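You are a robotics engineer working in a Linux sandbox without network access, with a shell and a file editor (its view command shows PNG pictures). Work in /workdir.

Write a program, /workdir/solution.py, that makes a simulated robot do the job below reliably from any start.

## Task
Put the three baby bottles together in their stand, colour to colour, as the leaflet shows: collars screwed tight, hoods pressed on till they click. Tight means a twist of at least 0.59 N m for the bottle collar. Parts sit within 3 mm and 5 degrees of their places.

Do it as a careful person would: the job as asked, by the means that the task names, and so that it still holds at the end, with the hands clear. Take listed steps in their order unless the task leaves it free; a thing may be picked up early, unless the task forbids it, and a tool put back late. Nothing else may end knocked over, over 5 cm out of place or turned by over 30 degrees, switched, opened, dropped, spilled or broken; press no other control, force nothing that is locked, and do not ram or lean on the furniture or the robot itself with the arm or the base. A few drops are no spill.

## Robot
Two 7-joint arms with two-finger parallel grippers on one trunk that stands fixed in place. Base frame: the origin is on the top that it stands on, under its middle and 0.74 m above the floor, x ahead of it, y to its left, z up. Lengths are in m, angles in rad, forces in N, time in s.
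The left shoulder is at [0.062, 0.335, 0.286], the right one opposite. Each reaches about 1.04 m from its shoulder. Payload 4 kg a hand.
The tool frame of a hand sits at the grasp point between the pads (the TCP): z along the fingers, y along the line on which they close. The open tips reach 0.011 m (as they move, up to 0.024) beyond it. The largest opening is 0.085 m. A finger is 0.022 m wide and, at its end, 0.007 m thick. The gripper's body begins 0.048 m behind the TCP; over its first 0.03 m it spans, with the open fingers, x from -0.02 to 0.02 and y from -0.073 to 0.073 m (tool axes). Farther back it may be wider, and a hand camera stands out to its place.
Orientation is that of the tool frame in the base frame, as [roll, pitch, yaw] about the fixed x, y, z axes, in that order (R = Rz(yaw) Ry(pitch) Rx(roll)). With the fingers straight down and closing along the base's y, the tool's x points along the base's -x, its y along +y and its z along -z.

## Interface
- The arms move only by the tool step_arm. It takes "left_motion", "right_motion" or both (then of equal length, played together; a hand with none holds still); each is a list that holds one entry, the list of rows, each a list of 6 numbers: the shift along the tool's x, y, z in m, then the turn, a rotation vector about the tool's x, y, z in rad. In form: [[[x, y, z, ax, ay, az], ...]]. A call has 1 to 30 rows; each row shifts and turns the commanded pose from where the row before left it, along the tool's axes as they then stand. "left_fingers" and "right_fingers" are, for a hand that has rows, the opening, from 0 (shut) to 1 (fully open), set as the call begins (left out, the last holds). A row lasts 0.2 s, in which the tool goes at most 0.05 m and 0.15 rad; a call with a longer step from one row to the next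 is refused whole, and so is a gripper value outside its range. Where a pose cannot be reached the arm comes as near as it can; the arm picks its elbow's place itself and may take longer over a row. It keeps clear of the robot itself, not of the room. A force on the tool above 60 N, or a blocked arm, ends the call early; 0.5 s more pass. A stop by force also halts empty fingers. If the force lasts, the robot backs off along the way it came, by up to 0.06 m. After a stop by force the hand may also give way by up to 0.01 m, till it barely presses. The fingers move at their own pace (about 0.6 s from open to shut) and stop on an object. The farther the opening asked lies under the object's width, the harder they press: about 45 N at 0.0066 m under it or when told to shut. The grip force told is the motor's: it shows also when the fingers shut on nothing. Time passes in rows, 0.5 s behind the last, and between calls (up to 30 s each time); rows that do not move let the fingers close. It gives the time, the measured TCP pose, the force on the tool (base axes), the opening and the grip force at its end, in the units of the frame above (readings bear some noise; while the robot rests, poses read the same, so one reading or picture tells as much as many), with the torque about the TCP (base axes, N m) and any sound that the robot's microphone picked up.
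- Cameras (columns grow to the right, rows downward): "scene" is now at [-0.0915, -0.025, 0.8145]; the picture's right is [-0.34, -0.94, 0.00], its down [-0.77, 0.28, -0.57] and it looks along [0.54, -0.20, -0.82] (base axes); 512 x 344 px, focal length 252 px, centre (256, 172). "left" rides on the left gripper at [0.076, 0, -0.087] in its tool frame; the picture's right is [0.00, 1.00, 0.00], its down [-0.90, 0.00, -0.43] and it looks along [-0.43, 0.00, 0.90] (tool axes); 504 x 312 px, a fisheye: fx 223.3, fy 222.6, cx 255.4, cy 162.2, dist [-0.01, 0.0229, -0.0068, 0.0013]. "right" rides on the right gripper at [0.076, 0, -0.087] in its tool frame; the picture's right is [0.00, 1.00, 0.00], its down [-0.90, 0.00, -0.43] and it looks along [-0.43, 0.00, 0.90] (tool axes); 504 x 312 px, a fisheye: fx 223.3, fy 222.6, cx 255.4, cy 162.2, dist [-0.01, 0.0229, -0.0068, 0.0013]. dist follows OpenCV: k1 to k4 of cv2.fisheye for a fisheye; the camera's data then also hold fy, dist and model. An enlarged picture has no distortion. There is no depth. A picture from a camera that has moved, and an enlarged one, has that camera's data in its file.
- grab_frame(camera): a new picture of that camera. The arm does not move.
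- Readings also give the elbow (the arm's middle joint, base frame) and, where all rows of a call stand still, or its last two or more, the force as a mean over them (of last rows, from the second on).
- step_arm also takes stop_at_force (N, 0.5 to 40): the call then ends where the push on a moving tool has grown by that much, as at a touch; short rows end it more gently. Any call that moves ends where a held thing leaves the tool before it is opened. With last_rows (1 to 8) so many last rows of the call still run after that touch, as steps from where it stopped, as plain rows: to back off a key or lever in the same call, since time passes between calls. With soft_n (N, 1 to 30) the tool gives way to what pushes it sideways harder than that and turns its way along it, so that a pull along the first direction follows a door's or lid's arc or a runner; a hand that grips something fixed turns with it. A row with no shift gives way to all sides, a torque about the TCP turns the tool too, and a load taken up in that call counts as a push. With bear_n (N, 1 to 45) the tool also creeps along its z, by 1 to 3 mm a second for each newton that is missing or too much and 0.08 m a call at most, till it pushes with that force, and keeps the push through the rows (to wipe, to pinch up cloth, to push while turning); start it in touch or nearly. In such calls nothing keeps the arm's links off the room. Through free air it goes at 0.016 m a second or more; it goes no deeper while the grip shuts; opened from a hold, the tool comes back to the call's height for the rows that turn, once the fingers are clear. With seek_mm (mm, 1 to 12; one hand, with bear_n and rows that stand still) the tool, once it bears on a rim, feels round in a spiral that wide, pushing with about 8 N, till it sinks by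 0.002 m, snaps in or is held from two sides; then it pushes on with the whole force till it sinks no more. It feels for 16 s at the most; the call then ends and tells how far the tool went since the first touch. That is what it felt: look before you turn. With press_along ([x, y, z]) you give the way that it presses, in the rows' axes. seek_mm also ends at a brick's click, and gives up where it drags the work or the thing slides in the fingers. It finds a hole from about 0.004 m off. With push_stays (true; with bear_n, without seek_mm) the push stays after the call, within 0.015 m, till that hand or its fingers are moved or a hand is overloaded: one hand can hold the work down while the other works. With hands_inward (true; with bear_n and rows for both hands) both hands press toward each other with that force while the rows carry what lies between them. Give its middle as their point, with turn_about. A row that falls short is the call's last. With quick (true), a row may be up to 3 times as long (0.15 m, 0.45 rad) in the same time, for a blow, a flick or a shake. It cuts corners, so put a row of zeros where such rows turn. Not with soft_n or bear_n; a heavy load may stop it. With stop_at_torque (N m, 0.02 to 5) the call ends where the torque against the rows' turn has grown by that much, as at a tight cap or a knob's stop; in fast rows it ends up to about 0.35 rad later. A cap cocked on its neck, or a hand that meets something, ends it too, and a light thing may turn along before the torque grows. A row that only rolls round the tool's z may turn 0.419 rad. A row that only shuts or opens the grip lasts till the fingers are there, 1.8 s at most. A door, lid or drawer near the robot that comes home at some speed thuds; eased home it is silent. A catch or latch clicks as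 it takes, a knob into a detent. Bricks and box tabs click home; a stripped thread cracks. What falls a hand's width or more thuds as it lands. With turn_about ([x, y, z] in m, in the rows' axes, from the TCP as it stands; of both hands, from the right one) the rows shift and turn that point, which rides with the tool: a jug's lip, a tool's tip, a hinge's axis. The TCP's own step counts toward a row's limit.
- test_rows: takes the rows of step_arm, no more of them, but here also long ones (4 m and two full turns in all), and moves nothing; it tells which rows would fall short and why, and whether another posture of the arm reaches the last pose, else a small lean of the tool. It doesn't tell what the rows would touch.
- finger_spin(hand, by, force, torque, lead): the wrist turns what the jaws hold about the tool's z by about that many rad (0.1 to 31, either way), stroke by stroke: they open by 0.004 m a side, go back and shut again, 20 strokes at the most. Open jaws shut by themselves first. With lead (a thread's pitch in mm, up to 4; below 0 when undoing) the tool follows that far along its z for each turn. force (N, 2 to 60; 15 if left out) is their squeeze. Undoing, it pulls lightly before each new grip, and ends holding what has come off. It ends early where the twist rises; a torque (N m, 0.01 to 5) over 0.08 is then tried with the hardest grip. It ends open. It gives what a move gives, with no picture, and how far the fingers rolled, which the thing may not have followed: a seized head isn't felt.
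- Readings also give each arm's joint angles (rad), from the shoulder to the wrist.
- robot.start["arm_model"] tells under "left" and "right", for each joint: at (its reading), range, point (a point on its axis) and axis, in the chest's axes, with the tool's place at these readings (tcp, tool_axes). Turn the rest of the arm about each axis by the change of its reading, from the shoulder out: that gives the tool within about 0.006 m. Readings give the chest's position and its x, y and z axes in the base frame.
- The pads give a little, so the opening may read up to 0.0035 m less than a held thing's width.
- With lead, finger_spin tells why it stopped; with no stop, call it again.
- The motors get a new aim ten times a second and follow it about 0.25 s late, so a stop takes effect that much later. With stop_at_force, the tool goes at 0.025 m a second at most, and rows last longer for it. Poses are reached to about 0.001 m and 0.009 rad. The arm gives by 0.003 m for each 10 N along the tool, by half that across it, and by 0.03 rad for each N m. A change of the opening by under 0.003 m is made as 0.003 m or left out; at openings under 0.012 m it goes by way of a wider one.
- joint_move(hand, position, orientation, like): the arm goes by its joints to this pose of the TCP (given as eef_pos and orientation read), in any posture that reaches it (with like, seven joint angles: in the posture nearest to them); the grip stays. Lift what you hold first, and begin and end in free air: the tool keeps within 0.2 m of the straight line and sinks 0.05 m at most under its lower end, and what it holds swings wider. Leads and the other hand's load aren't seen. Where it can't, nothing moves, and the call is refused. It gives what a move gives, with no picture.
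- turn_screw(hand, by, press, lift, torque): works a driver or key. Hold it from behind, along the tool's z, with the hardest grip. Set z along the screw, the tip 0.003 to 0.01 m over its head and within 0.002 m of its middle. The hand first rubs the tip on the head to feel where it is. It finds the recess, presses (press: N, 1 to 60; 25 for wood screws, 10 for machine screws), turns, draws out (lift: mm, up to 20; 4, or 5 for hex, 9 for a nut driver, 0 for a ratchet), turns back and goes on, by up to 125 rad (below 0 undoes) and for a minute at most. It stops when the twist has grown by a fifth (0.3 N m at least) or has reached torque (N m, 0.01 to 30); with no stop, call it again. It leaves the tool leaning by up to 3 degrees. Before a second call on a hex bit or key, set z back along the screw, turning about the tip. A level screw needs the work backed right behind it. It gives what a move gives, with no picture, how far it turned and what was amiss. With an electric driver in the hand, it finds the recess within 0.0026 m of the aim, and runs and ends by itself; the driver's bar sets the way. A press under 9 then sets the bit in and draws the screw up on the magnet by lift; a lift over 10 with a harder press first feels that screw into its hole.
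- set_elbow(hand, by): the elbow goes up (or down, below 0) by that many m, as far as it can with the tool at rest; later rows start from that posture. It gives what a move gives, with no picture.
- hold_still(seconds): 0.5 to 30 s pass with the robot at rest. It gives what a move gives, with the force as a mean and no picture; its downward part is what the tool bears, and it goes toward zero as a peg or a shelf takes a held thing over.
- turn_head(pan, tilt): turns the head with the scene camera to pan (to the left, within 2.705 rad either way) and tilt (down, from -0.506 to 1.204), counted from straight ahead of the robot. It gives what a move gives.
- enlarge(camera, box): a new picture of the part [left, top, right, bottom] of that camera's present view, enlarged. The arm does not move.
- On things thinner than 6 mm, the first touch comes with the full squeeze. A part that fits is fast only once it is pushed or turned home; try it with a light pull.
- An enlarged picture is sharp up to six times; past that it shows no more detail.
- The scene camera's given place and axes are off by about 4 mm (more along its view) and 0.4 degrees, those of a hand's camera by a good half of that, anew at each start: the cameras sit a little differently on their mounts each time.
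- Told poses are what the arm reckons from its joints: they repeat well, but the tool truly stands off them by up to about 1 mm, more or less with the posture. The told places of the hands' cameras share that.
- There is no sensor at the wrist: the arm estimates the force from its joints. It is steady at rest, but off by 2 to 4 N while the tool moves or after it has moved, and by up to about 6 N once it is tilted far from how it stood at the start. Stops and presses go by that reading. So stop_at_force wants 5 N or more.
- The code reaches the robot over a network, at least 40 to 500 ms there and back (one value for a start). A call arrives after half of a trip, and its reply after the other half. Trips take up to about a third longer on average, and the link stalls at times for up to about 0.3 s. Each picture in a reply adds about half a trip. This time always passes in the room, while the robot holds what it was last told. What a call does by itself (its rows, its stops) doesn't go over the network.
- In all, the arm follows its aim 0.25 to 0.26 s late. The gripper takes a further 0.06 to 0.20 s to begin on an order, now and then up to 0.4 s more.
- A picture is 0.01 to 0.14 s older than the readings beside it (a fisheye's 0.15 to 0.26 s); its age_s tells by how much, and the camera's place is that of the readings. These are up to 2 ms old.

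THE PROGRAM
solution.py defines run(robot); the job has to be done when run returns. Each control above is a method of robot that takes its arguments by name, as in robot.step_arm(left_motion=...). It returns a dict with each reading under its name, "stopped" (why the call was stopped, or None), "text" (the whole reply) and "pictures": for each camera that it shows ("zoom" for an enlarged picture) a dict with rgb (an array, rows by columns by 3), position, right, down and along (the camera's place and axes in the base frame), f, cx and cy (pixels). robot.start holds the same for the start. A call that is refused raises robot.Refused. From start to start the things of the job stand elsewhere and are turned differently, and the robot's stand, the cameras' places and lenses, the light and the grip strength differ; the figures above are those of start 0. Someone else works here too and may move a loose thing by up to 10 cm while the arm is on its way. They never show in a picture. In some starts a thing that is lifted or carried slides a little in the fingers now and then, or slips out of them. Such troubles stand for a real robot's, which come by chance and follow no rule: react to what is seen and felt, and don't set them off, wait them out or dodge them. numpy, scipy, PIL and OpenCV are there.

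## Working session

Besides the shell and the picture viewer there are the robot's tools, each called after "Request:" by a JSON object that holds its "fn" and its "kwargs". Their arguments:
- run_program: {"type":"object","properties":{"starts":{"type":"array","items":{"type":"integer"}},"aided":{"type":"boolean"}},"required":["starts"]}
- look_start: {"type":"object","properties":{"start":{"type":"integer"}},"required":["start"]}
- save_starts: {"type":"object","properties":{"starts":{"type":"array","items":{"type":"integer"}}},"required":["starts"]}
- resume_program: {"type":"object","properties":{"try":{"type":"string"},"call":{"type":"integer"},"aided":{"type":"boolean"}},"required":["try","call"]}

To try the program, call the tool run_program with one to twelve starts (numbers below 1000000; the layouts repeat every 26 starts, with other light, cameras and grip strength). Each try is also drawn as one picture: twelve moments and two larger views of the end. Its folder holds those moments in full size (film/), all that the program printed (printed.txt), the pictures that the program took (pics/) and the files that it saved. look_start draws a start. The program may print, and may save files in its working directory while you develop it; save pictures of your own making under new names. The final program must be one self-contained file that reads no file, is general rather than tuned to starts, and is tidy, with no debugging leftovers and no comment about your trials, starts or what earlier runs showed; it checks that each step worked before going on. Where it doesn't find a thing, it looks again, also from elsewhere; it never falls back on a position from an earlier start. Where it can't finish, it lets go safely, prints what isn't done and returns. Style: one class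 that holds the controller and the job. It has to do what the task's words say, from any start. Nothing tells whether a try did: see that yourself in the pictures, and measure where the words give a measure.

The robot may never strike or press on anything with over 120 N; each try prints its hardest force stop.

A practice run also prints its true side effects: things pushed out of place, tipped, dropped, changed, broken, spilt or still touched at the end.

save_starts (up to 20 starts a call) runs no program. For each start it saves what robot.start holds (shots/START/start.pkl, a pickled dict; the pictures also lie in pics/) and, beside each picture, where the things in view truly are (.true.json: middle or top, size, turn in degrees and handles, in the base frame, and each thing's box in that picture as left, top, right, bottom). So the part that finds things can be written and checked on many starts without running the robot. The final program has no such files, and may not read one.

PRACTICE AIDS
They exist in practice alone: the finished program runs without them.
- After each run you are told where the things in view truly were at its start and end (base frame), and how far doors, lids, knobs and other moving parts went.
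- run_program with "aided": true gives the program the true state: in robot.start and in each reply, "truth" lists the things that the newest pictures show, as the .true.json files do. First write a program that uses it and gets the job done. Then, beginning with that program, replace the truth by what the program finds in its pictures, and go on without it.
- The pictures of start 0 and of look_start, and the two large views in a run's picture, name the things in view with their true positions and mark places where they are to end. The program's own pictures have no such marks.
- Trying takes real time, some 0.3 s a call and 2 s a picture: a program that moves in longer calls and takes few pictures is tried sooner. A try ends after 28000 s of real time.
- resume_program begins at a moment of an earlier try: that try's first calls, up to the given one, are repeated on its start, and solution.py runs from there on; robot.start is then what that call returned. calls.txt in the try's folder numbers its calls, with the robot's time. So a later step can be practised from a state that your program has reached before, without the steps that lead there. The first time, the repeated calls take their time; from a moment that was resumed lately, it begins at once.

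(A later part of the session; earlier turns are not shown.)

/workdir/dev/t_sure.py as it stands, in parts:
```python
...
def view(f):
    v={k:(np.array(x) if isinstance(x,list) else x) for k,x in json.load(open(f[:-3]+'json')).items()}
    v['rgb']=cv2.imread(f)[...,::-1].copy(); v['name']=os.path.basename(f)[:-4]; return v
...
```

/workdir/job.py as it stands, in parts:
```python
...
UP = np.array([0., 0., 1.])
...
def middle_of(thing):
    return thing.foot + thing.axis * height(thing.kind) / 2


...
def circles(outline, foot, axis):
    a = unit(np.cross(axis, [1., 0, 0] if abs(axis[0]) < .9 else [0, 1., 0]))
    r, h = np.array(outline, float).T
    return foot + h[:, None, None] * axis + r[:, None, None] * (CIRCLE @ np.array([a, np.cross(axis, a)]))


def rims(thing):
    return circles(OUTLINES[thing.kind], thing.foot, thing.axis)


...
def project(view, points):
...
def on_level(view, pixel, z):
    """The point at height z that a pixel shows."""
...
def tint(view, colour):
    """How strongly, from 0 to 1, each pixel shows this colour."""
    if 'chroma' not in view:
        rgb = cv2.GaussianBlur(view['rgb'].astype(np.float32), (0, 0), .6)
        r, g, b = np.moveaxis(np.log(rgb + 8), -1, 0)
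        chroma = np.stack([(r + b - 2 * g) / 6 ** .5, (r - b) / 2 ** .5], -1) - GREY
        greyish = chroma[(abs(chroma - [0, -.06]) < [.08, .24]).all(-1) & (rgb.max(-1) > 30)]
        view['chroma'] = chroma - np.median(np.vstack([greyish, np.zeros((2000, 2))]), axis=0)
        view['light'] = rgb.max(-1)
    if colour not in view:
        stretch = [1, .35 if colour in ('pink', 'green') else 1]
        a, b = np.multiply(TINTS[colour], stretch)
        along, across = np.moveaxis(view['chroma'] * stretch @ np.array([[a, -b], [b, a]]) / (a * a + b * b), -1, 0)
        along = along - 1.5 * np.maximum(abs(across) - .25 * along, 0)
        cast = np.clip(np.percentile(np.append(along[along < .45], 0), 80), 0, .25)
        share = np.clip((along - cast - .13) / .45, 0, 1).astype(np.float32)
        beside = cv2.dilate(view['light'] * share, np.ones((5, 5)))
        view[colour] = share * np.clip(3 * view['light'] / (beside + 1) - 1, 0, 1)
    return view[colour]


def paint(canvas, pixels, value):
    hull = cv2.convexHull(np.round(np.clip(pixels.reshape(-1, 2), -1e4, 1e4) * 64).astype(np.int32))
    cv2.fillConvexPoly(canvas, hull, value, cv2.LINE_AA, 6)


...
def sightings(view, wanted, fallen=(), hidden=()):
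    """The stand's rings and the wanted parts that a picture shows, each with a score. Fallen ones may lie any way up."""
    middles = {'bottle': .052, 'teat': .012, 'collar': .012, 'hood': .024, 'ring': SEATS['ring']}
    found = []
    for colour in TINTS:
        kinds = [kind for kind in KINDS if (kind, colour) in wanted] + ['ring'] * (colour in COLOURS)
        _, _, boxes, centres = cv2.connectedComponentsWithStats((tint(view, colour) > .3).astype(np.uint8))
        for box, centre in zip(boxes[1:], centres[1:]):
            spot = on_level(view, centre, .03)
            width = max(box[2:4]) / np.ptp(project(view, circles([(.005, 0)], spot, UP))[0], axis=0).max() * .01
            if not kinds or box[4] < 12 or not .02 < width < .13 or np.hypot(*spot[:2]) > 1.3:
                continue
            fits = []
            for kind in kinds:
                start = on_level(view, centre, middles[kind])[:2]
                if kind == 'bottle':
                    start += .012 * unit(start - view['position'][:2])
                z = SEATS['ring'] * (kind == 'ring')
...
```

Request:
{"fn": "run_program", "kwargs": {"starts": [609,634,610,608], "aided": true}}

```text
start 609: the program ran to its end; ended at 923 s after 559 calls; force stops 0; side effects: none; picture: runs/054_start609/film.png
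truly, at the start (base frame, m): bottle stand middle [0.373, -0.498, 0.017], turned 135.0 degrees; baby bottle middle [0.448, -0.42, 0.055], turned -28.0 degrees; bottle teat middle [0.149, -0.034, 0.021], turned 104.0 degrees; baby bottle middle [0.512, -0.339, 0.055], turned 164.0 degrees; bottle teat middle [0.413, -0.231, 0.021], turned 113.0 degrees; baby bottle middle [0.506, -0.485, 0.055], turned 176.0 degrees; bottle teat middle [0.271, -0.521, 0.021], turned -25.0 degrees; bottle collar middle [0.302, -0.125, 0.009], turned 19.0 degrees; bottle hood middle [0.24, -0.185, 0.022], turned -117.0 degrees; bottle collar middle [0.348, -0.332, 0.009], turned -87.0 degrees; bottle hood middle [0.229, 0.074, 0.022], turned 132.0 degrees; bottle collar middle [-0.069, -0.167, 0.009], turned 112.0 degrees; bottle hood middle [0.12, -0.155, 0.022], turned -79.0 degrees; bottle leaflet middle [0.541, -0.138, 0.133], turned -45.0 degrees; mirror pane middle [0.812, -0.585, 0.093], turned 45.0 degrees; slotted block middle [0.813, -0.587, 0.015], turned 45.0 degrees
truly, at the end (base frame, m): bottle stand middle [0.368, -0.494, 0.017], turned 136.0 degrees; baby bottle middle [0.427, -0.551, 0.061], turned -84.0 degrees; bottle teat middle [0.428, -0.551, 0.129], turned -38.0 degrees; baby bottle middle [0.368, -0.494, 0.061], turned 78.0 degrees; bottle teat middle [0.369, -0.494, 0.129], turned 39.0 degrees; baby bottle middle [0.309, -0.436, 0.061], turned 169.0 degrees; bottle teat middle [0.308, -0.436, 0.129], turned 40.0 degrees; bottle collar middle [0.427, -0.551, 0.111], turned 28.0 degrees; bottle hood middle [0.427, -0.551, 0.136], turned 179.0 degrees; bottle collar middle [0.368, -0.494, 0.111], turned -32.0 degrees; bottle hood middle [0.368, -0.494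, 0.136], turned 33.0 degrees; bottle collar middle [0.309, -0.436, 0.111], turned 125.0 degrees; bottle hood middle [0.309, -0.436, 0.136], turned -173.0 degrees
All three bottles are put together.
real 1476s ['+--+', '+-+', '++']

start 634: the program ran to its end; ended at 2878 s after 2378 calls; force stops 0; side effects: none; picture: runs/054_start634/film.png
truly, at the start (base frame, m): bottle stand middle [0.725, -0.148, 0.017], turned -169.0 degrees; baby bottle middle [0.834, -0.032, 0.055], turned 106.0 degrees; bottle teat middle [0.545, -0.164, 0.021], turned 122.0 degrees; baby bottle middle [0.578, -0.038, 0.055], turned 89.0 degrees; bottle teat middle [0.408, -0.11, 0.021], turned 80.0 degrees; baby bottle middle [0.878, -0.29, 0.055], turned -178.0 degrees; bottle teat middle [0.475, -0.132, 0.021], turned 144.0 degrees; bottle collar middle [0.458, -0.04, 0.009], turned -163.0 degrees; bottle hood middle [0.19, 0.005, 0.022], turned -46.0 degrees; bottle collar middle [0.486, -0.245, 0.009], turned 83.0 degrees; bottle hood middle [0.376, -0.263, 0.022], turned 81.0 degrees; bottle collar middle [0.42, -0.339, 0.009], turned -16.0 degrees; bottle hood middle [0.377, 0.053, 0.022], turned 112.0 degrees; bottle leaflet middle [0.667, 0.15, 0.133], turned 10.0 degrees
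truly, at the end (base frame, m): bottle stand middle [0.725, -0.148, 0.017], turned -169.0 degrees; baby bottle middle [0.805, -0.132, 0.061], turned 68.0 degrees; bottle teat middle [0.956, -0.35, 0.011], turned 18.0 degrees; baby bottle middle [0.725, -0.147, 0.061], turned 75.0 degrees; bottle teat middle [0.725, -0.147, 0.13], turned 63.0 degrees; baby bottle middle [0.644, -0.163, 0.061], turned -165.0 degrees; bottle teat middle [0.644, -0.163, 0.13], turned 136.0 degrees; bottle collar middle [0.458, -0.04, 0.009], turned -163.0 degrees; bottle hood middle [0.19, 0.005, 0.022], turned -46.0 degrees; bottle collar middle [0.486, -0.245, 0.009], turned 83.0 degrees; bottle hood middle [0.376, -0.263, 0.022], turned 81.0 degrees; bottle collar middle [0.42, -0.339, 0.009], turned -16.0 degrees; bottle hood middle [0.377, 0.053, 0.022], turned 112.0 degrees
Not done: the bottle at the pink place is not checked; the pink bottle has no teat; the pink bottle has no collar; the blue bottle has no collar; the green bottle has no collar; the pink bottle has no hood; the blue bottle has no hood; the green bottle has no hood.
real 3110s ['a move was stopped: stop@123', 'the amber teat is not wh@150', 'the amber teat is not wh@208', 'no arm can get there@285', 'the teat is not in the p@362', 'the teat is not in the p@459', 'the teat is not in the p@561', 'no arm can get there@651', 'no arm can get there@753', 'the teat is not in the p@845', 'the teat is not in the p@937', 'the teat is not in the p@1039', 'the teat is not in the p@1131', 'the teat is not in the p@1228', 'the teat is not in the p@1325', 'the teat is not in the p@1422', 'the teat is not in the p@1514', 'the amber teat is not wh@1626', 'the teat is not in the p@1716', 'the teat is not in the p@1793', 'the teat is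 not in the p@1885', 'the teat is not in the p@1977', 'the teat is not in the p@2079', 'the teat is not in the p@2171', 'the teat is not in the p@2273', 'the teat is not in the p@2375']

start 610: the program ran to its end; ended at 934 s after 582 calls; force stops 0; side effects: none; picture: runs/054_start610/film.png
truly, at the start (base frame, m): bottle stand middle [0.58, -0.146, 0.017], turned -5.0 degrees; baby bottle middle [0.846, -0.294, 0.055], turned 128.0 degrees; bottle teat middle [0.751, -0.226, 0.021], turned -85.0 degrees; baby bottle middle [0.681, -0.051, 0.055], turned 170.0 degrees; bottle teat middle [0.692, -0.28, 0.021], turned 49.0 degrees; baby bottle middle [0.763, -0.128, 0.055], turned -25.0 degrees; bottle teat middle [0.517, -0.315, 0.021], turned -8.0 degrees; bottle collar middle [0.347, -0.342, 0.009], turned -110.0 degrees; bottle hood middle [0.605, -0.302, 0.022], turned 150.0 degrees; bottle collar middle [0.379, -0.04, 0.009], turned 64.0 degrees; bottle hood middle [0.257, -0.345, 0.022], turned 19.0 degrees; bottle collar middle [0.317, -0.17, 0.009], turned 108.0 degrees; bottle hood middle [0.249, 0.077, 0.022], turned 154.0 degrees; bottle leaflet middle [0.668, 0.102, 0.133], turned 3.0 degrees
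truly, at the end (base frame, m): bottle stand middle [0.576, -0.144, 0.017], turned -3.0 degrees; baby bottle middle [0.495, -0.139, 0.061], turned 115.0 degrees; bottle teat middle [0.658, -0.149, 0.129], turned -150.0 degrees; baby bottle middle [0.577, -0.144, 0.061], turned 106.0 degrees; bottle teat middle [0.577, -0.144, 0.129], turned 12.0 degrees; baby bottle middle [0.659, -0.149, 0.061], turned -97.0 degrees; bottle teat middle [0.495, -0.138, 0.129], turned -2.0 degrees; bottle collar middle [0.495, -0.139, 0.111], turned 69.0 degrees; bottle hood middle [0.495, -0.139, 0.136], turned 165.0 degrees; bottle collar middle [0.577, -0.144, 0.111], turned -168.0 degrees; bottle hood middle [0.577, -0.144, 0.136], turned 44.0 degrees; bottle collar middle [0.659, -0.149, 0.111], turned -174.0 degrees; bottle hood middle [0.659, -0.149, 0.136], turned 107.0 degrees
All three bottles are put together.
real 1543s ['-+-+', '++', '-++']

start 608: the program ran to its end; ended at 943 s after 589 calls; force stops 0; side effects: none; picture: runs/054_start608/film.png
truly, at the start (base frame, m): bottle stand middle [0.725, -0.148, 0.017], turned -169.0 degrees; baby bottle middle [0.834, -0.032, 0.055], turned 106.0 degrees; bottle teat middle [0.545, -0.164, 0.021], turned 122.0 degrees; baby bottle middle [0.578, -0.038, 0.055], turned 89.0 degrees; bottle teat middle [0.408, -0.11, 0.021], turned 80.0 degrees; baby bottle middle [0.878, -0.29, 0.055], turned -178.0 degrees; bottle teat middle [0.475, -0.132, 0.021], turned 144.0 degrees; bottle collar middle [0.458, -0.04, 0.009], turned -163.0 degrees; bottle hood middle [0.19, 0.005, 0.022], turned -46.0 degrees; bottle collar middle [0.486, -0.245, 0.009], turned 83.0 degrees; bottle hood middle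 [0.376, -0.263, 0.022], turned 81.0 degrees; bottle collar middle [0.42, -0.339, 0.009], turned -16.0 degrees; bottle hood middle [0.377, 0.053, 0.022], turned 112.0 degrees; bottle leaflet middle [0.667, 0.15, 0.133], turned 10.0 degrees
truly, at the end (base frame, m): bottle stand middle [0.723, -0.147, 0.017], turned -168.0 degrees; baby bottle middle [0.804, -0.13, 0.061], turned 41.0 degrees; bottle teat middle [0.803, -0.13, 0.129], turned 22.0 degrees; baby bottle middle [0.724, -0.147, 0.061], turned 45.0 degrees; bottle teat middle [0.723, -0.147, 0.129], turned 34.0 degrees; baby bottle middle [0.644, -0.164, 0.061], turned 178.0 degrees; bottle teat middle [0.644, -0.163, 0.129], turned 117.0 degrees; bottle collar middle [0.804, -0.13, 0.111], turned -100.0 degrees; bottle hood middle [0.804, -0.13, 0.136], turned -138.0 degrees; bottle collar middle [0.724, -0.147, 0.111], turned -145.0 degrees; bottle hood middle [0.724, -0.147, 0.136], turned 91.0 degrees; bottle collar middle [0.644, -0.164, 0.111], turned 154.0 degrees; bottle hood middle [0.644, -0.164, 0.136], turned 167.0 degrees
All three bottles are put together.
real 1509s ['++', '++', '+-+']
```

```bash
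cd /workdir && awk '/#10[0-9] /{f=1} f' runs/054_start634/log.txt | cut -c1-210 | sed -n 1,100p
```

```text
  #101 sr3 fing=42 p(406.2 -111.1 76.7) y0.57 t0.14 F(-1 -0 -3) T(-0.05 -0.33 0.09) w42.0 g0
  #102 sr3 forc=12 p(405.5 -110.9 37.1) y0.57 t0.14 F(-2 -1 -1) T(0.16 -0.31 -0.01) w42.0 g0
  #103 sr2 fing=14 p(405.6 -110.9 37.3) y0.57 t0.14 F(-2 -1 -1) T(0.15 -0.30 0.00) w23.1 g38
  FIT21@104 took a teat(408 -110) s0.94 v0.74 err(-0.4 0.5) dz0.0 tilt0 d(0.0 0.0 0.0) x(-0.9)
  #105 sr4  p(405.1 -110.3 97.2) y0.57 t0.14 F(-1 1 -2) T(-0.13 -0.16 -0.23) w23.1 g38
== put teat blue 0.27 0.14
  #106 sr10  p(706.0 -91.7 185.5) y0.27 t0.14 F(-1 1 -3) T(-0.24 -0.41 0.00) w23.1 g38
  FIT22@107 loc b bottle(725 -147) s0.80 v1.00 err(-0.4 0.3) dz0.0 tilt0 e0.61
  TRUE stand(725 -148) y-169 t0 z0.0; bottle(725 -147) y75 t0 z0.006;
  FIT23@108 slid a teat(708 -91) s0.92 v0.74 err(-0.7 -0.1) dz0.5 tilt1 d(0.0 0.0 0.3) x(-0.6)
  #109 sr6  p(721.9 -147.5 167.2) y0.26 t0.14 F(-2 0 -1) T(-0.12 -0.43 -0.03) w23.1 g38
  #110 sr3 forc=12 p(722.8 -147.5 158.7) y0.27 t0.14 F(-2 1 -2) T(-0.14 -0.37 0.06) w22.9 g38
  #111 sr3 forc=7 p(722.9 -146.8 146.5) y0.27 t0.14 F(-4 -1 4) T(0.05 -0.37 0.20) w23.1 g38
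  #112 sr1 fing=36 p(722.8 -146.9 146.3) y0.27 t0.14 F(-3 -0 -1) T(0.02 -0.46 0.19) w35.7 g0
  #113 sr4  p(722.0 -147.1 218.2) y0.28 t0.14 F(-1 2 -1) T(-0.20 -0.27 -0.19) w35.7 g0
== review blue 0.27 0.14
  #114 sr3  p(722.0 -147.2 218.2) y0.27 t0.14 F(-1 2 -1) T(-0.23 -0.28 -0.14) w35.7 g0
  FIT24@115 loc a teat(725 -146) s0.98 v1.00 err(0.1 0.6) dz0.0 tilt0 e0.87
  TRUE stand(725 -148) y-169 t0 z0.0; bottle(725 -147) y75 t0 z0.006; teat(725 -147) y63 t0 z0.109;
== confirm a teat(543 -166) 0.75 0.42
  #116 sr9 fing=42 p(536.6 -170.1 109.0) y0.75 t0.41 F(-2 1 -3) T(-0.11 -0.48 -0.11) w41.6 g0
  FIT25@117 loc a teat(545 -164) s1.00 v1.00 err(0.0 -0.4) dz0.0 tilt0 e0.88
  #118 sr3 fing=42 p(539.6 -169.7 74.6) y0.75 t0.42 F(-2 1 -1) T(-0.06 -0.57 -0.03) w41.6 g0
  #119 sr3 forc=12 p(540.3 -169.4 38.2) y0.76 t0.42 F(-2 -0 -1) T(-0.07 -0.54 -0.08) w41.6 g0
  #120 sr2 fing=14 p(540.3 -169.5 38.1) y0.76 t0.42 F(-2 -0 -1) T(-0.07 -0.54 -0.07) w22.9 g34
  FIT26@121 took a teat(545 -165) s0.96 v0.72 err(-0.6 0.3) dz0.0 tilt0 d(0.0 0.0 0.0) x(-1.3)
  #122 sr4  p(539.5 -169.8 98.7) y0.76 t0.42 F(-2 1 -3) T(-0.08 -0.48 -0.12) w22.9 g34
== put teat pink 0.26 0.42
  #123 sr9  p(698.7 -222.1 185.6) y0.27 t0.42 F(-4 -0 -2) T(-0.07 -0.57 0.02) w12.8 g0 heard: thud stopped in row 8 (right hand): the held thing left the tool; the commanded pose is now the
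  TRUE stand(725 -148) y-169 t0 z0.0; bottle(805 -132) y68 t0 z0.006;
== recover RuntimeError('a move was stopped: stopped in row 8 (right hand): the held thing left the tool; the commanded pose is now the measured one')
  #124 sr3  p(698.9 -222.4 230.4) y0.27 t0.42 F(-3 1 -3) T(-0.37 -0.61 -0.23) w12.8 g0
== go_ready
  #125 sr13  p(379.3 -311.6 466.5) y0.05 t-0.00 F(-1 -0 -2) T(-0.09 -0.21 -0.06) w12.8 g0
  #126 jr0  p(408.4 -310.0 807.6) y0.05 t0.89 F(-2 -2 -4) T(0.02 -0.63 0.05) w12.8 g0
== survey -0.24
== look_from right 0.06 0.33 0.05
  #138 jr0  p(379.2 -311.2 465.9) y0.05 t0.04 F(-0 1 -1) T(-0.03 -0.15 0.04) w12.8 g0
  #139 sr4 fing=85 p(385.6 -313.7 420.6) y0.07 t0.05 F(-4 -0 -1) T(0.05 -0.51 0.02) w85.3 g0
== look_from right 0.46 0.45 0.5
  #144 sr7 fing=85 p(459.8 -133.8 420.3) y0.46 t0.50 F(-1 0 -1) T(-0.19 -0.44 -0.06) w85.3 g0
== search 7 7 leaflet [0.6691 0.0524 0.1784] holes {'pink': '(806 -131)', 'blue': '(724 -148)', 'green': '(643 -163)'}
     p hood(188 7) 0.93 e3; g hood(376 55) 0.92 e2; b hood(374 -261) 0.88 e3; p collar(457 -38) 0.85 e2; g collar(419 -339) 0.79 e1; b collar(486 -244) 0.77 e1; a teat(953 -350) lean112 h168 0.69 e3
== set_aside a teat(953 -350) lean112 h168 a teat(806 -131)
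== confirm a teat(953 -350) lean112 h168 -0.2 0.87
  #149 sr18 fing=42 p(930.2 -345.9 97.0) y-0.20 t0.88 F(-3 -0 -2) T(-0.10 -0.50 -0.02) w42.0 g0
  FIT27@150 loc a teat(965 -348) s0.50 v1.00 err(8.5 2.0) dz16.0 tilt113 e0.45
== recover RuntimeError('the amber teat is not where it had been seen')
  #151 sr5  p(930.8 -345.1 231.2) y-0.20 t0.87 F(-3 -0 -2) T(-0.23 -0.60 0.00) w42.0 g0
== go_ready
  #152 sr18  p(379.2 -310.8 466.0) y0.06 t0.00 F(-0 0 -2) T(0.01 0.00 -0.05) w42.0 g0
  #153 jr0  p(407.8 -309.4 807.7) y0.05 t0.89 F(-4 -1 -5) T(0.03 -1.01 -0.16) w42.0 g0
== survey -0.24
== look_from right 1.1 0.33 0.05
  #165 jr0  p(378.9 -311.1 465.8) y0.05 t0.04 F(-2 -2 -1) T(0.16 -0.70 0.10) w42.0 g0
  #166 sr11 fing=85 p(207.0 -40.5 421.0) y1.10 t0.05 F(-1 -1 -2) T(0.18 -0.28 0.06) w84.8 g0
== look_from right 0.24 0.45 0.5
  #171 sr11 fing=85 p(492.9 -227.2 419.7) y0.24 t0.50 F(-2 1 -1) T(-0.39 -0.42 -0.02) w84.8 g0
== look_from right 0.62 0.33 0.05
  #176 sr7 fing=85 p(326.4 -142.4 420.6) y0.62 t0.05 F(-2 0 -2) T(0.01 -0.48 0.06) w84.8 g0
== look_from right 1.43 0.45 0.5
  #181 sr11 fing=85 p(120.8 112.2 419.9) y1.43 t0.50 F(-2 -1 -3) T(0.19 -0.40 -0.01) w84.8 g0
== look_from right -1.03 0.33 0.05
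== look_from right -0.12 0.45 0.5
  #186 sr20 fing=85 p(501.2 -390.2 421.0) y-0.13 t0.50 F(-2 1 -2) T(-0.31 -0.33 -0.19) w84.8 g0
== look_from left -1.76 0.33 0.05
== look_from left -0.75 0.45 0.5
== go_ready
  #191 sr7  p(378.9 -311.7 466.1) y0.06 t0.00 F(-2 0 -2) T(-0.12 -0.46 0.09) w84.8 g0
  #192 jr0  p(408.0 -310.2 807.0) y0.05 t0.89 F(-3 -0 -4) T(-0.11 -0.86 -0.12) w84.8 g0
  #193 jl0  p(337.9 172.2 466.0) y-0.51 t0.04 F(0 -1 1) T(0.15 0.04 0.13) w85.3 g0
  #194 sl7 fing=85 p(391.0 30.0 419.4) y-0.75 t0.50 F(0 -0 0) T(0.15 0.21 0.12) w85.3 g0
== look_from left -0.22 0.33 0.05
  #199 sl8 fing=85 p(382.6 262.6 420.5) y-0.22 t0.05 F(1 1 1) T(0.00 0.17 0.01) w85.3 g0
== look_from left 1.13 0.45 0.5
== look_from left -2.01 0.33 0.05
== search 6 7 leaflet [0.6691 0.0524 0.1784] holes {'pink': '(806 -131)', 'blue': '(724 -148)', 'green': '(643 -163)'}
     p hood(189 4) 0.92 e2; g hood(375 52) 0.90 e2; b hood(374 -261) 0.90 e3; p collar(456 -40) 0.82 e2; g collar(419 -338) 0.81 e2; b collar(485 -244) 0.80 e2; a teat(954 -349) lean112 h170 0.67 e3
== set_aside a teat(954 -349) lean112 h170 a teat(806 -131)
== go_ready
  #204 sl5  p(337.8 171.9 465.3) y-0.51 t-0.00 F(1 1 -0) T(0.04 0.24 0.11) w85.3 g0
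  #205 jl0  p(363.8 158.0 807.7) y-0.51 t0.89 F(4 -1 1) T(0.20 0.49 0.05) w85.3 g0
  #206 jr0  p(379.1 -311.5 466.5) y0.05 t0.04 F(-0 1 -1) T(-0.20 -0.10 0.00) w84.8 g0
== confirm a teat(954 -349) lean112 h170 -0.16 0.87
  #207 sr19 fing=42 p(931.4 -344.9 98.1) y-0.16 t0.87 F(-2 -1 -3) T(-0.08 -0.50 0.22) w42.4 g0
  FIT28@208 loc a teat(965 -348) s0.50 v1.00 err(8.6 1.9) dz16.0 tilt113 e0.46
== recover RuntimeError('the amber teat is not where it had been seen')
  #209 sr5  p(931.1 -345.3 230.1) y-0.16 t0.88 F(-3 -1 -3) T(0.07 -0.65 0.09) w42.4 g0
== go_ready
  #210 sr18  p(379.3 -311.3 466.5) y0.05 t-0.00 F(-1 1 -3) T(-0.18 -0.27 -0.11) w42.4 g0
  #211 jr0  p(408.1 -309.5 807.5) y0.06 t0.89 F(-2 -0 -4) T(-0.22 -0.88 -0.02) w42.4 g0
== survey -0.24
== look_from right 0.61 0.33 0.05
  #223 jr0  p(379.0 -311.6 466.3) y0.06 t0.04 F(-1 -0 -1) T(0.00 -0.20 0.06) w42.4 g0
  #224 sr7 fing=85 p(326.5 -143.3 419.3) y0.61 t0.05 F(-1 1 -1) T(-0.20 -0.38 -0.09) w84.8 g0
== look_from right -0.42 0.45 0.5
== look_from right 2.62 0.33 0.05
== look_from right -0.62 0.45 0.5
== look_from right -0.82 0.33 0.05
== look_from right -0.44 0.45 0.5
```

View /workdir/runs/054_start634/film.png

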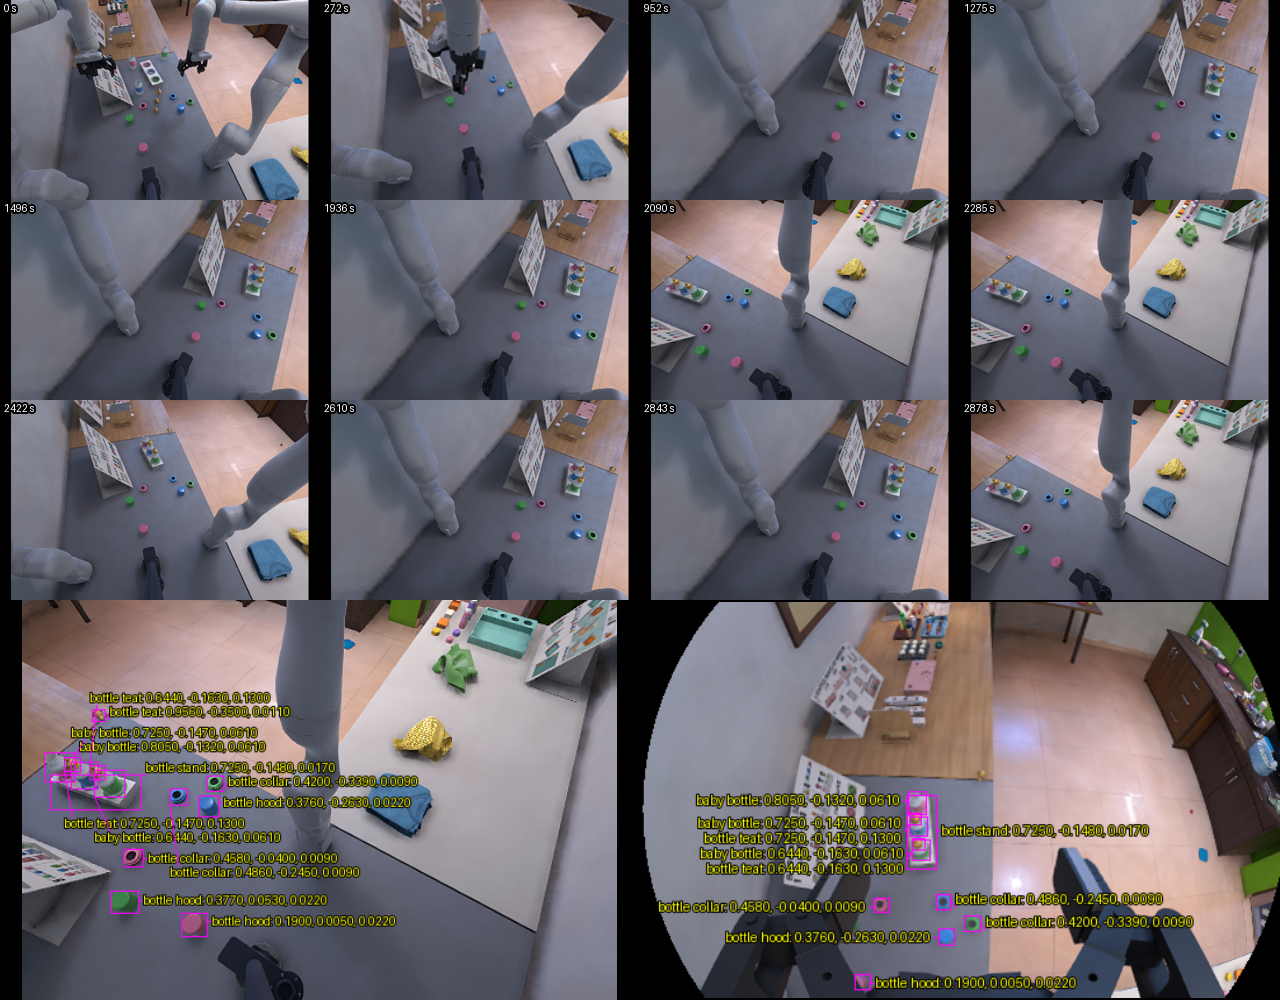

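```bash
cd /workdir && cat > dev/v_fit.py <<'E'
import sys,pickle,cv2,numpy as np
sys.path.insert(0,'/workdir')
import job
from job import *
def load(d):
    out=[]
    with open(d+'/fits.pkl','rb') as f:
        while True:
            try: out.append(pickle.load(f))
            except EOFError: return out
def view_of(r):
    v=dict(r['view']); v['rgb']=cv2.imdecode(v['png'],1); return v
if __name__=='__main__':
    R=load(sys.argv[1]); tiles=[]
    for i in map(int,sys.argv[2:]):
        r=R[i]; v=view_of(r); t=r['things'][-1]; m=tint(v,t.colour)
        a=v['rgb'][...,::-1].copy(); b=cv2.cvtColor((m*255).astype(np.uint8),cv2.COLOR_GRAY2BGR)
        for c in project(v,rims(t)): cv2.polylines(b,[np.int32(c)],True,(0,0,255),1)
        k=300/a.shape[0]; tiles.append(cv2.resize(np.hstack([a,b]),None,fx=k,fy=k,interpolation=cv2.INTER_AREA))
    w=max(t.shape[1] for t in tiles); cv2.imwrite('dev/mont.png',np.vstack([np.pad(t,((0,0),(0,w-t.shape[1]),(0,0))) for t in tiles]))
E
python dev/v_fit.py runs/054_start634 27; grep -n "FIT.*a teat(9\|== search\|== recover\|== set_aside\|== confirm" runs/054_start634/log.txt | sed -n 8,60p | cut -c1-120
```

```text
143:== recover RuntimeError('a move was stopped: stopped in row 8 (right hand): the held thing left the tool; the comman
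154:== search 7 7 leaflet [0.6691 0.0524 0.1784] holes {'pink': '(806 -131)', 'blue': '(724 -148)', 'green': '(643 -163)
156:== set_aside a teat(953 -350) lean112 h168 a teat(806 -131)
157:== confirm a teat(953 -350) lean112 h168 -0.2 0.87
159:  FIT27@150 loc a teat(965 -348) s0.50 v1.00 err(8.5 2.0) dz16.0 tilt113 e0.45
160:== recover RuntimeError('the amber teat is not where it had been seen')
189:== search 6 7 leaflet [0.6691 0.0524 0.1784] holes {'pink': '(806 -131)', 'blue': '(724 -148)', 'green': '(643 -163)
191:== set_aside a teat(954 -349) lean112 h170 a teat(806 -131)
196:== confirm a teat(954 -349) lean112 h170 -0.16 0.87
198:  FIT28@208 loc a teat(965 -348) s0.50 v1.00 err(8.6 1.9) dz16.0 tilt113 e0.46
199:== recover RuntimeError('the amber teat is not where it had been seen')
234:== search 6 7 leaflet [0.6691 0.0524 0.1784] holes {'pink': '(806 -131)', 'blue': '(724 -148)', 'green': '(643 -163)
236:== set_aside a teat(945 396) lean112 h-96 a teat(806 -131)
237:== recover RuntimeError('no arm can get there')
268:== search 6 7 leaflet [0.6691 0.0524 0.1784] holes {'pink': '(806 -131)', 'blue': '(724 -148)', 'green': '(643 -163)
275:== recover RuntimeError('the teat is not in the pink place')
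313:== search 6 7 leaflet [0.6691 0.0524 0.1784] holes {'pink': '(806 -131)', 'blue': '(724 -148)', 'green': '(643 -163)
324:== recover RuntimeError('the teat is not in the pink place')
363:== search 6 7 leaflet [0.6691 0.0524 0.1784] holes {'pink': '(805 -131)', 'blue': '(724 -148)', 'green': '(643 -163)
374:== recover RuntimeError('the teat is not in the pink place')
411:== search 6 7 leaflet [0.6691 0.0524 0.1784] holes {'pink': '(806 -131)', 'blue': '(724 -148)', 'green': '(643 -163)
418:== set_aside a teat(964 223) a teat(806 -131)
419:== recover RuntimeError('no arm can get there')
459:== search 6 7 leaflet [0.6691 0.0524 0.1784] holes {'pink': '(806 -131)', 'blue': '(724 -148)', 'green': '(643 -163)
461:== set_aside a teat(964 -181) lean112 h-87 a teat(806 -131)
462:== recover RuntimeError('no arm can get there')
496:== search 6 7 leaflet [0.6691 0.0524 0.1784] holes {'pink': '(806 -131)', 'blue': '(724 -148)', 'green': '(643 -163)
503:== recover RuntimeError('the teat is not in the pink place')
540:== search 6 7 leaflet [0.6691 0.0524 0.1784] holes {'pink': '(806 -131)', 'blue': '(724 -148)', 'green': '(643 -163)
551:== recover RuntimeError('the teat is not in the pink place')
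590:== search 6 7 leaflet [0.6691 0.0524 0.1784] holes {'pink': '(805 -131)', 'blue': '(724 -148)', 'green': '(643 -163)
601:== recover RuntimeError('the teat is not in the pink place')
638:== search 6 7 leaflet [0.6691 0.0524 0.1784] holes {'pink': '(806 -131)', 'blue': '(724 -148)', 'green': '(643 -163)
649:== recover RuntimeError('the teat is not in the pink place')
687:== search 6 7 leaflet [0.6691 0.0524 0.1784] holes {'pink': '(806 -131)', 'blue': '(724 -148)', 'green': '(643 -163)
698:== recover RuntimeError('the teat is not in the pink place')
736:== search 6 7 leaflet [0.6691 0.0524 0.1784] holes {'pink': '(806 -131)', 'blue': '(724 -148)', 'green': '(643 -163)
747:== recover RuntimeError('the teat is not in the pink place')
785:== search 6 7 leaflet [0.6691 0.0524 0.1784] holes {'pink': '(806 -131)', 'blue': '(724 -148)', 'green': '(643 -163)
796:== recover RuntimeError('the teat is not in the pink place')
833:== search 6 7 leaflet [0.6691 0.0524 0.1784] holes {'pink': '(806 -131)', 'blue': '(724 -148)', 'green': '(643 -163)
844:== recover RuntimeError('the teat is not in the pink place')
882:== search 6 7 leaflet [0.6691 0.0524 0.1784] holes {'pink': '(806 -131)', 'blue': '(724 -148)', 'green': '(643 -163)
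889:== set_aside a teat(936 109) lean112 h-83 a teat(806 -131)
908:== confirm a teat(936 109) lean112 h-83 -0.25 0.7
910:  FIT57@1626 loc a teat(963 116) s0.41 v1.00 err(238.0 262.8) dz-109.0 tilt0 e0.23
911:== recover RuntimeError('the amber teat is not where it had been seen')
948:== search 6 7 leaflet [0.6691 0.0524 0.1784] holes {'pink': '(806 -131)', 'blue': '(724 -148)', 'green': '(643 -163)
955:== recover RuntimeError('the teat is not in the pink place')
989:== search 6 7 leaflet [0.6691 0.0524 0.1784] holes {'pink': '(806 -131)', 'blue': '(724 -148)', 'green': '(643 -163)
1000:== recover RuntimeError('the teat is not in the pink place')
1037:== search 6 7 leaflet [0.6691 0.0524 0.1784] holes {'pink': '(806 -131)', 'blue': '(724 -148)', 'green': '(643 -163
1048:== recover RuntimeError('the teat is not in the pink place')
```

View /workdir/dev/mont.png

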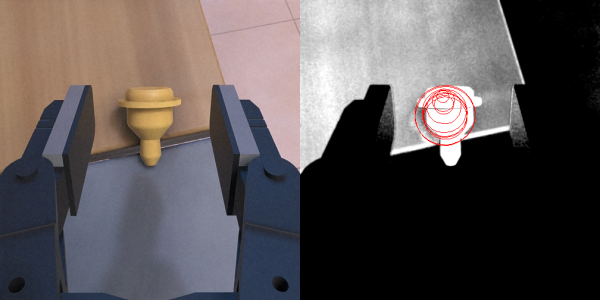

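```bash
cd /workdir && ls shots | wc -l && python - <<'E'
import cv2,numpy as np,glob
T=[]
for i in range(1014,1040):
    f=glob.glob('shots/%d/pics/*scene.png'%i)+glob.glob('shots/%d/*scene.png'%i)
    a=cv2.resize(cv2.imread(f[0]),(200,134),interpolation=cv2.INTER_AREA); cv2.putText(a,str(i%26),(3,14),0,.5,(0,255,255),1); T.append(a)
T+=[0*T[0]]*2
cv2.imwrite('dev/mont.png',np.vstack([np.hstack(T[r*7:r*7+7]) for r in range(4)]))
E
ls runs/054_start634/pics | wc -l; ls runs/054_start634/pics | sed -n 60,66p
```

```text
88
3424
083_zoom.png
091_zoom.json
091_zoom.png
1000_zoom.json
1000_zoom.png
1001_zoom.json
1001_zoom.png
```

View /workdir/dev/mont.png

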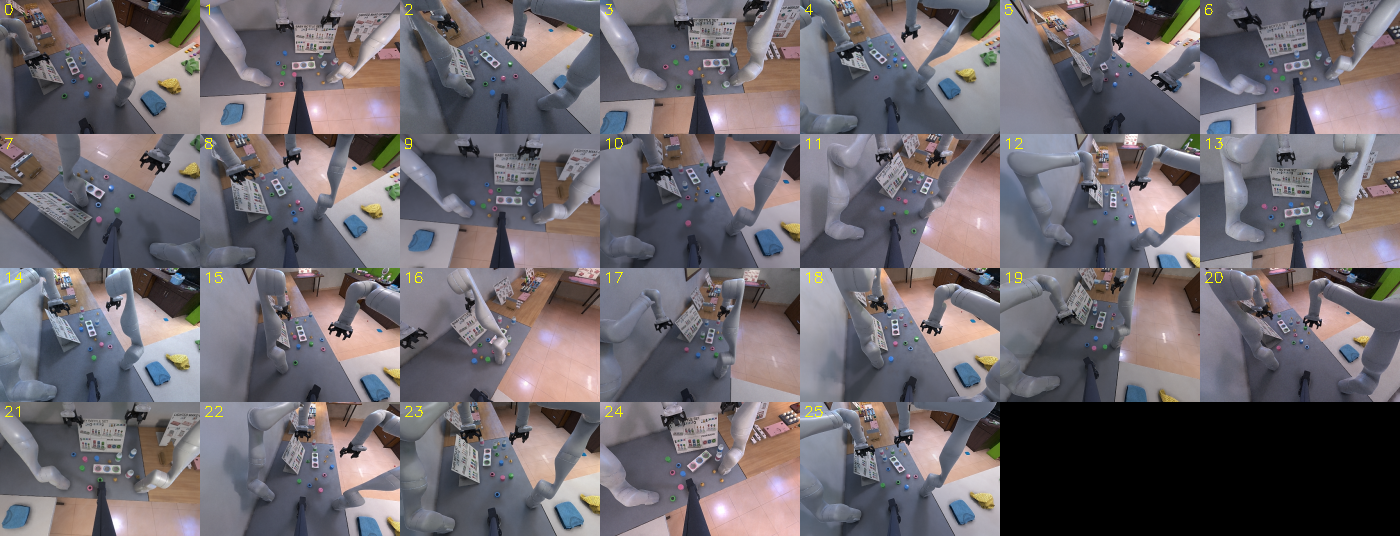

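```bash
cd /workdir && cat dev/data.py | head -40; cat runs/054_start634/pics/1000_zoom.json | head -c 600; echo; ls dev
```

```text
import pickle,glob,numpy as np
def load():
    out={}
    for f in sorted(glob.glob('/workdir/runs/01[89]_start*/data.pkl')+glob.glob('/workdir/runs/020_start*/data.pkl')):
        out[int(f.split('start')[1].split('/')[0])]=pickle.load(open(f,'rb'))
    return out
def project(pic,P):
    v=(np.asarray(P)-pic['position'])@np.array([pic['right'],pic['down'],pic['along']]).T
    if pic.get('model')=='fisheye':
        r=np.hypot(v[...,0],v[...,1])+1e-9; t=np.arctan2(r,v[...,2]); k=pic['dist']
        s=t*(1+k[0]*t**2+k[1]*t**4+k[2]*t**6+k[3]*t**8)/r
    else: s=1/np.maximum(v[...,2],1e-3)
    return np.stack([pic['cx']+pic['f']*v[...,0]*s,pic['cy']+pic.get('fy',pic['f'])*v[...,1]*s],-1)
{"position": [0.4196, -0.1627, 0.5102], "right": [0.4185, -0.9083, 0.0001], "down": [-0.8385, -0.3863, 0.3844], "along": [-0.349, -0.161, -0.9232], "f": 222.7, "cx": 477.4, "cy": 477.4, "age_s": 0.224}
__pycache__
build.py
core.py
data.py
drop.py
fitpics.py
handpics.py
inject.py
job_v1.py
job_v10.py
job_v11.py
job_v12.py
job_v13.py
job_v2.py
job_v3.py
job_v4.py
job_v5.py
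job_v6.py
job_v7.py
job_v8.py
job_v9.py
jobold.py
lib.py
m553.png
mont.png
mont.py
pic.py
pk.py
pr.sh
shim.py
t1.py
t_aside.py
t_blk.py
t_col0.py
t_col1.py
t_det.py
t_edge0.py
t_edge1.py
t_edge2.py
t_edge3.py
t_elb2.py
t_elbow.py
t_follow.py
t_g633.py
t_gauge.py
t_hood.py
t_id.py
t_leaf.py
t_out.py
t_out2.py
t_out3.py
t_plan.py
t_put.py
t_reg.py
t_rescue.py
t_show.py
t_slide.py
t_sure.py
t_took.py
t_tz.py
t_z.py
tight.py
tile.py
tl.sh
v.png
v_fit.py
vis.py
wrap.py
```

```bash
cd /workdir && python - <<'E'
s=open('job.py').read()
def rep(a,b):
    global s
    assert s.count(a)==1,(a,s.count(a))
    s=s.replace(a,b)
rep("""        share = np.clip((along - cast - .13) / .45, 0, 1).astype(np.float32)
""","""        if colour == 'amber' and 'broad' in view:
            smooth = cv2.morphologyEx(along, cv2.MORPH_CLOSE, np.ones((view['broad'] // 8 * 2 + 1,) * 2))
            cast = np.clip(cv2.morphologyEx(smooth, cv2.MORPH_OPEN, np.ones((view['broad'] | 1,) * 2)), cast, .76)
        share = np.clip(((along - cast) / np.minimum((1 - cast) / .75, 1) - .13) / .45, 0, 1).astype(np.float32)
""")
rep("""def paint(canvas, pixels, value):""",'''def span_at(view, spot):
    """How many pixels a centimetre takes at a spot."""
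    return np.ptp(project(view, circles([(.005, 0)], spot, UP))[0], axis=0).max()


def discount_wood(view):
    """Wood is nearly as amber as a teat, so in a picture of the table whatever is broader than one counts as ground."""
    middle = on_level(view, np.array(view['rgb'].shape[1::-1]) / 2, 0.)
    view['broad'] = int(max(4 * span_at(view, middle), 16))


def paint(canvas, pixels, value):''')
rep("""width = max(box[2:4]) / np.ptp(project(view, circles([(.005, 0)], spot, UP))[0], axis=0).max() * .01""",
    """width = max(box[2:4]) / span_at(view, spot) * .01""")
open('job.py','w').write(s)
E
cat > dev/t_wood.py <<'E'
import sys,glob,json,cv2,numpy as np
sys.path.insert(0,'/workdir')
from job import *
T=np.array([.956,-.35,.011]); n=0; tiles=[]
fs=sorted(glob.glob('runs/054_start634/pics/*_zoom.json'),key=lambda f:int(f.split('/')[-1].split('_')[0]))
for f in fs:
    k=int(f.split('/')[-1].split('_')[0])
    if not 124<k<700: continue
    j=json.load(open(f)); rgb=cv2.imread(f[:-4]+'png')[...,::-1].copy()
    base={a:np.array(b) if isinstance(b,list) else b for a,b in j.items()}; base['rgb']=rgb
    p=project(base,T)
    if not(10<p[0]<rgb.shape[1]-10 and 10<p[1]<rgb.shape[0]-10): continue
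    out=[]; ms=[]
    for new in(0,1):
        v=dict(base)
        if new: discount_wood(v)
        S=[t for t in sightings(v,[('teat','amber')],{('teat','amber')}) if t.kind=='teat']
        near=[t for t in S if np.linalg.norm(middle_of(t)[:2]-T[:2])<.025]
        out.append('%.2f fp%s'%(max([t.score for t in near]+[0]),[round(t.score,2) for t in S if t not in near and t.score>.6] if 0 else [round(float(t.score),2) for t in S if t.score>.6 and np.linalg.norm(middle_of(t)[:2]-T[:2])>=.025])); ms.append(v['amber'])
    print(k,'broad',v['broad'],'px/cm %.1f'%span_at(v,T),*out); n+=1
    if len(tiles)<4 and n%3==1:
        a=np.hstack([rgb[...,::-1]]+[cv2.cvtColor((m*255).astype(np.uint8),cv2.COLOR_GRAY2BGR) for m in ms]); tiles.append(cv2.resize(a,(900,int(900*a.shape[0]/a.shape[1])),interpolation=cv2.INTER_AREA))
    if n>=20: break
cv2.imwrite('dev/mont.png',np.vstack(tiles))
E
python dev/t_wood.py
```

```text
158 broad 22 px/cm 5.3 0.63 fp[0.88, 0.86] 0.63 fp[0.66, 0.88, 0.86]
174 broad 16 px/cm 4.1 0.69 fp[0.74, 0.8] 0.65 fp[0.74, 0.8]
175 broad 25 px/cm 6.3 0.64 fp[0.69, 0.72] 0.66 fp[0.69, 0.72]
178 broad 122 px/cm 30.7 0.00 fp[] 0.75 fp[]
187 broad 22 px/cm 5.3 0.63 fp[0.88, 0.86] 0.63 fp[0.67, 0.88, 0.86]
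197 broad 28 px/cm 5.7 0.64 fp[0.77, 0.76] 0.62 fp[0.77, 0.76]
203 broad 16 px/cm 4.0 0.51 fp[0.73, 0.76] 0.64 fp[0.73, 0.76]
208 broad 29 px/cm 9.6 0.67 fp[0.73, 0.72] 0.66 fp[0.73, 0.72]
217 broad 16 px/cm 4.1 0.00 fp[0.68, 0.66] 0.63 fp[0.68, 0.66]
226 broad 16 px/cm 4.0 0.66 fp[0.85, 0.82] 0.65 fp[0.85, 0.82]
240 broad 123 px/cm 30.9 0.00 fp[] 0.80 fp[]
250 broad 22 px/cm 5.3 0.63 fp[0.88, 0.87] 0.63 fp[0.68, 0.88, 0.87]
260 broad 29 px/cm 9.8 0.60 fp[0.73, 0.71] 0.60 fp[0.73, 0.71]
274 broad 16 px/cm 3.9 0.00 fp[0.83, 0.85] 0.69 fp[0.83, 0.85]
285 broad 16 px/cm 3.9 0.00 fp[0.84, 0.81] 0.65 fp[0.84, 0.81]
293 broad 16 px/cm 4.1 0.60 fp[0.82] 0.60 fp[0.83, 0.82]
308 broad 22 px/cm 7.0 0.64 fp[0.67, 0.88] 0.64 fp[0.88]
309 broad 29 px/cm 7.0 0.68 fp[0.84, 0.86] 0.66 fp[0.7, 0.84, 0.86]
313 broad 23 px/cm 6.5 0.64 fp[] 0.63 fp[]
327 broad 21 px/cm 5.3 0.62 fp[0.88, 0.88] 0.62 fp[0.68, 0.88, 0.88]
```

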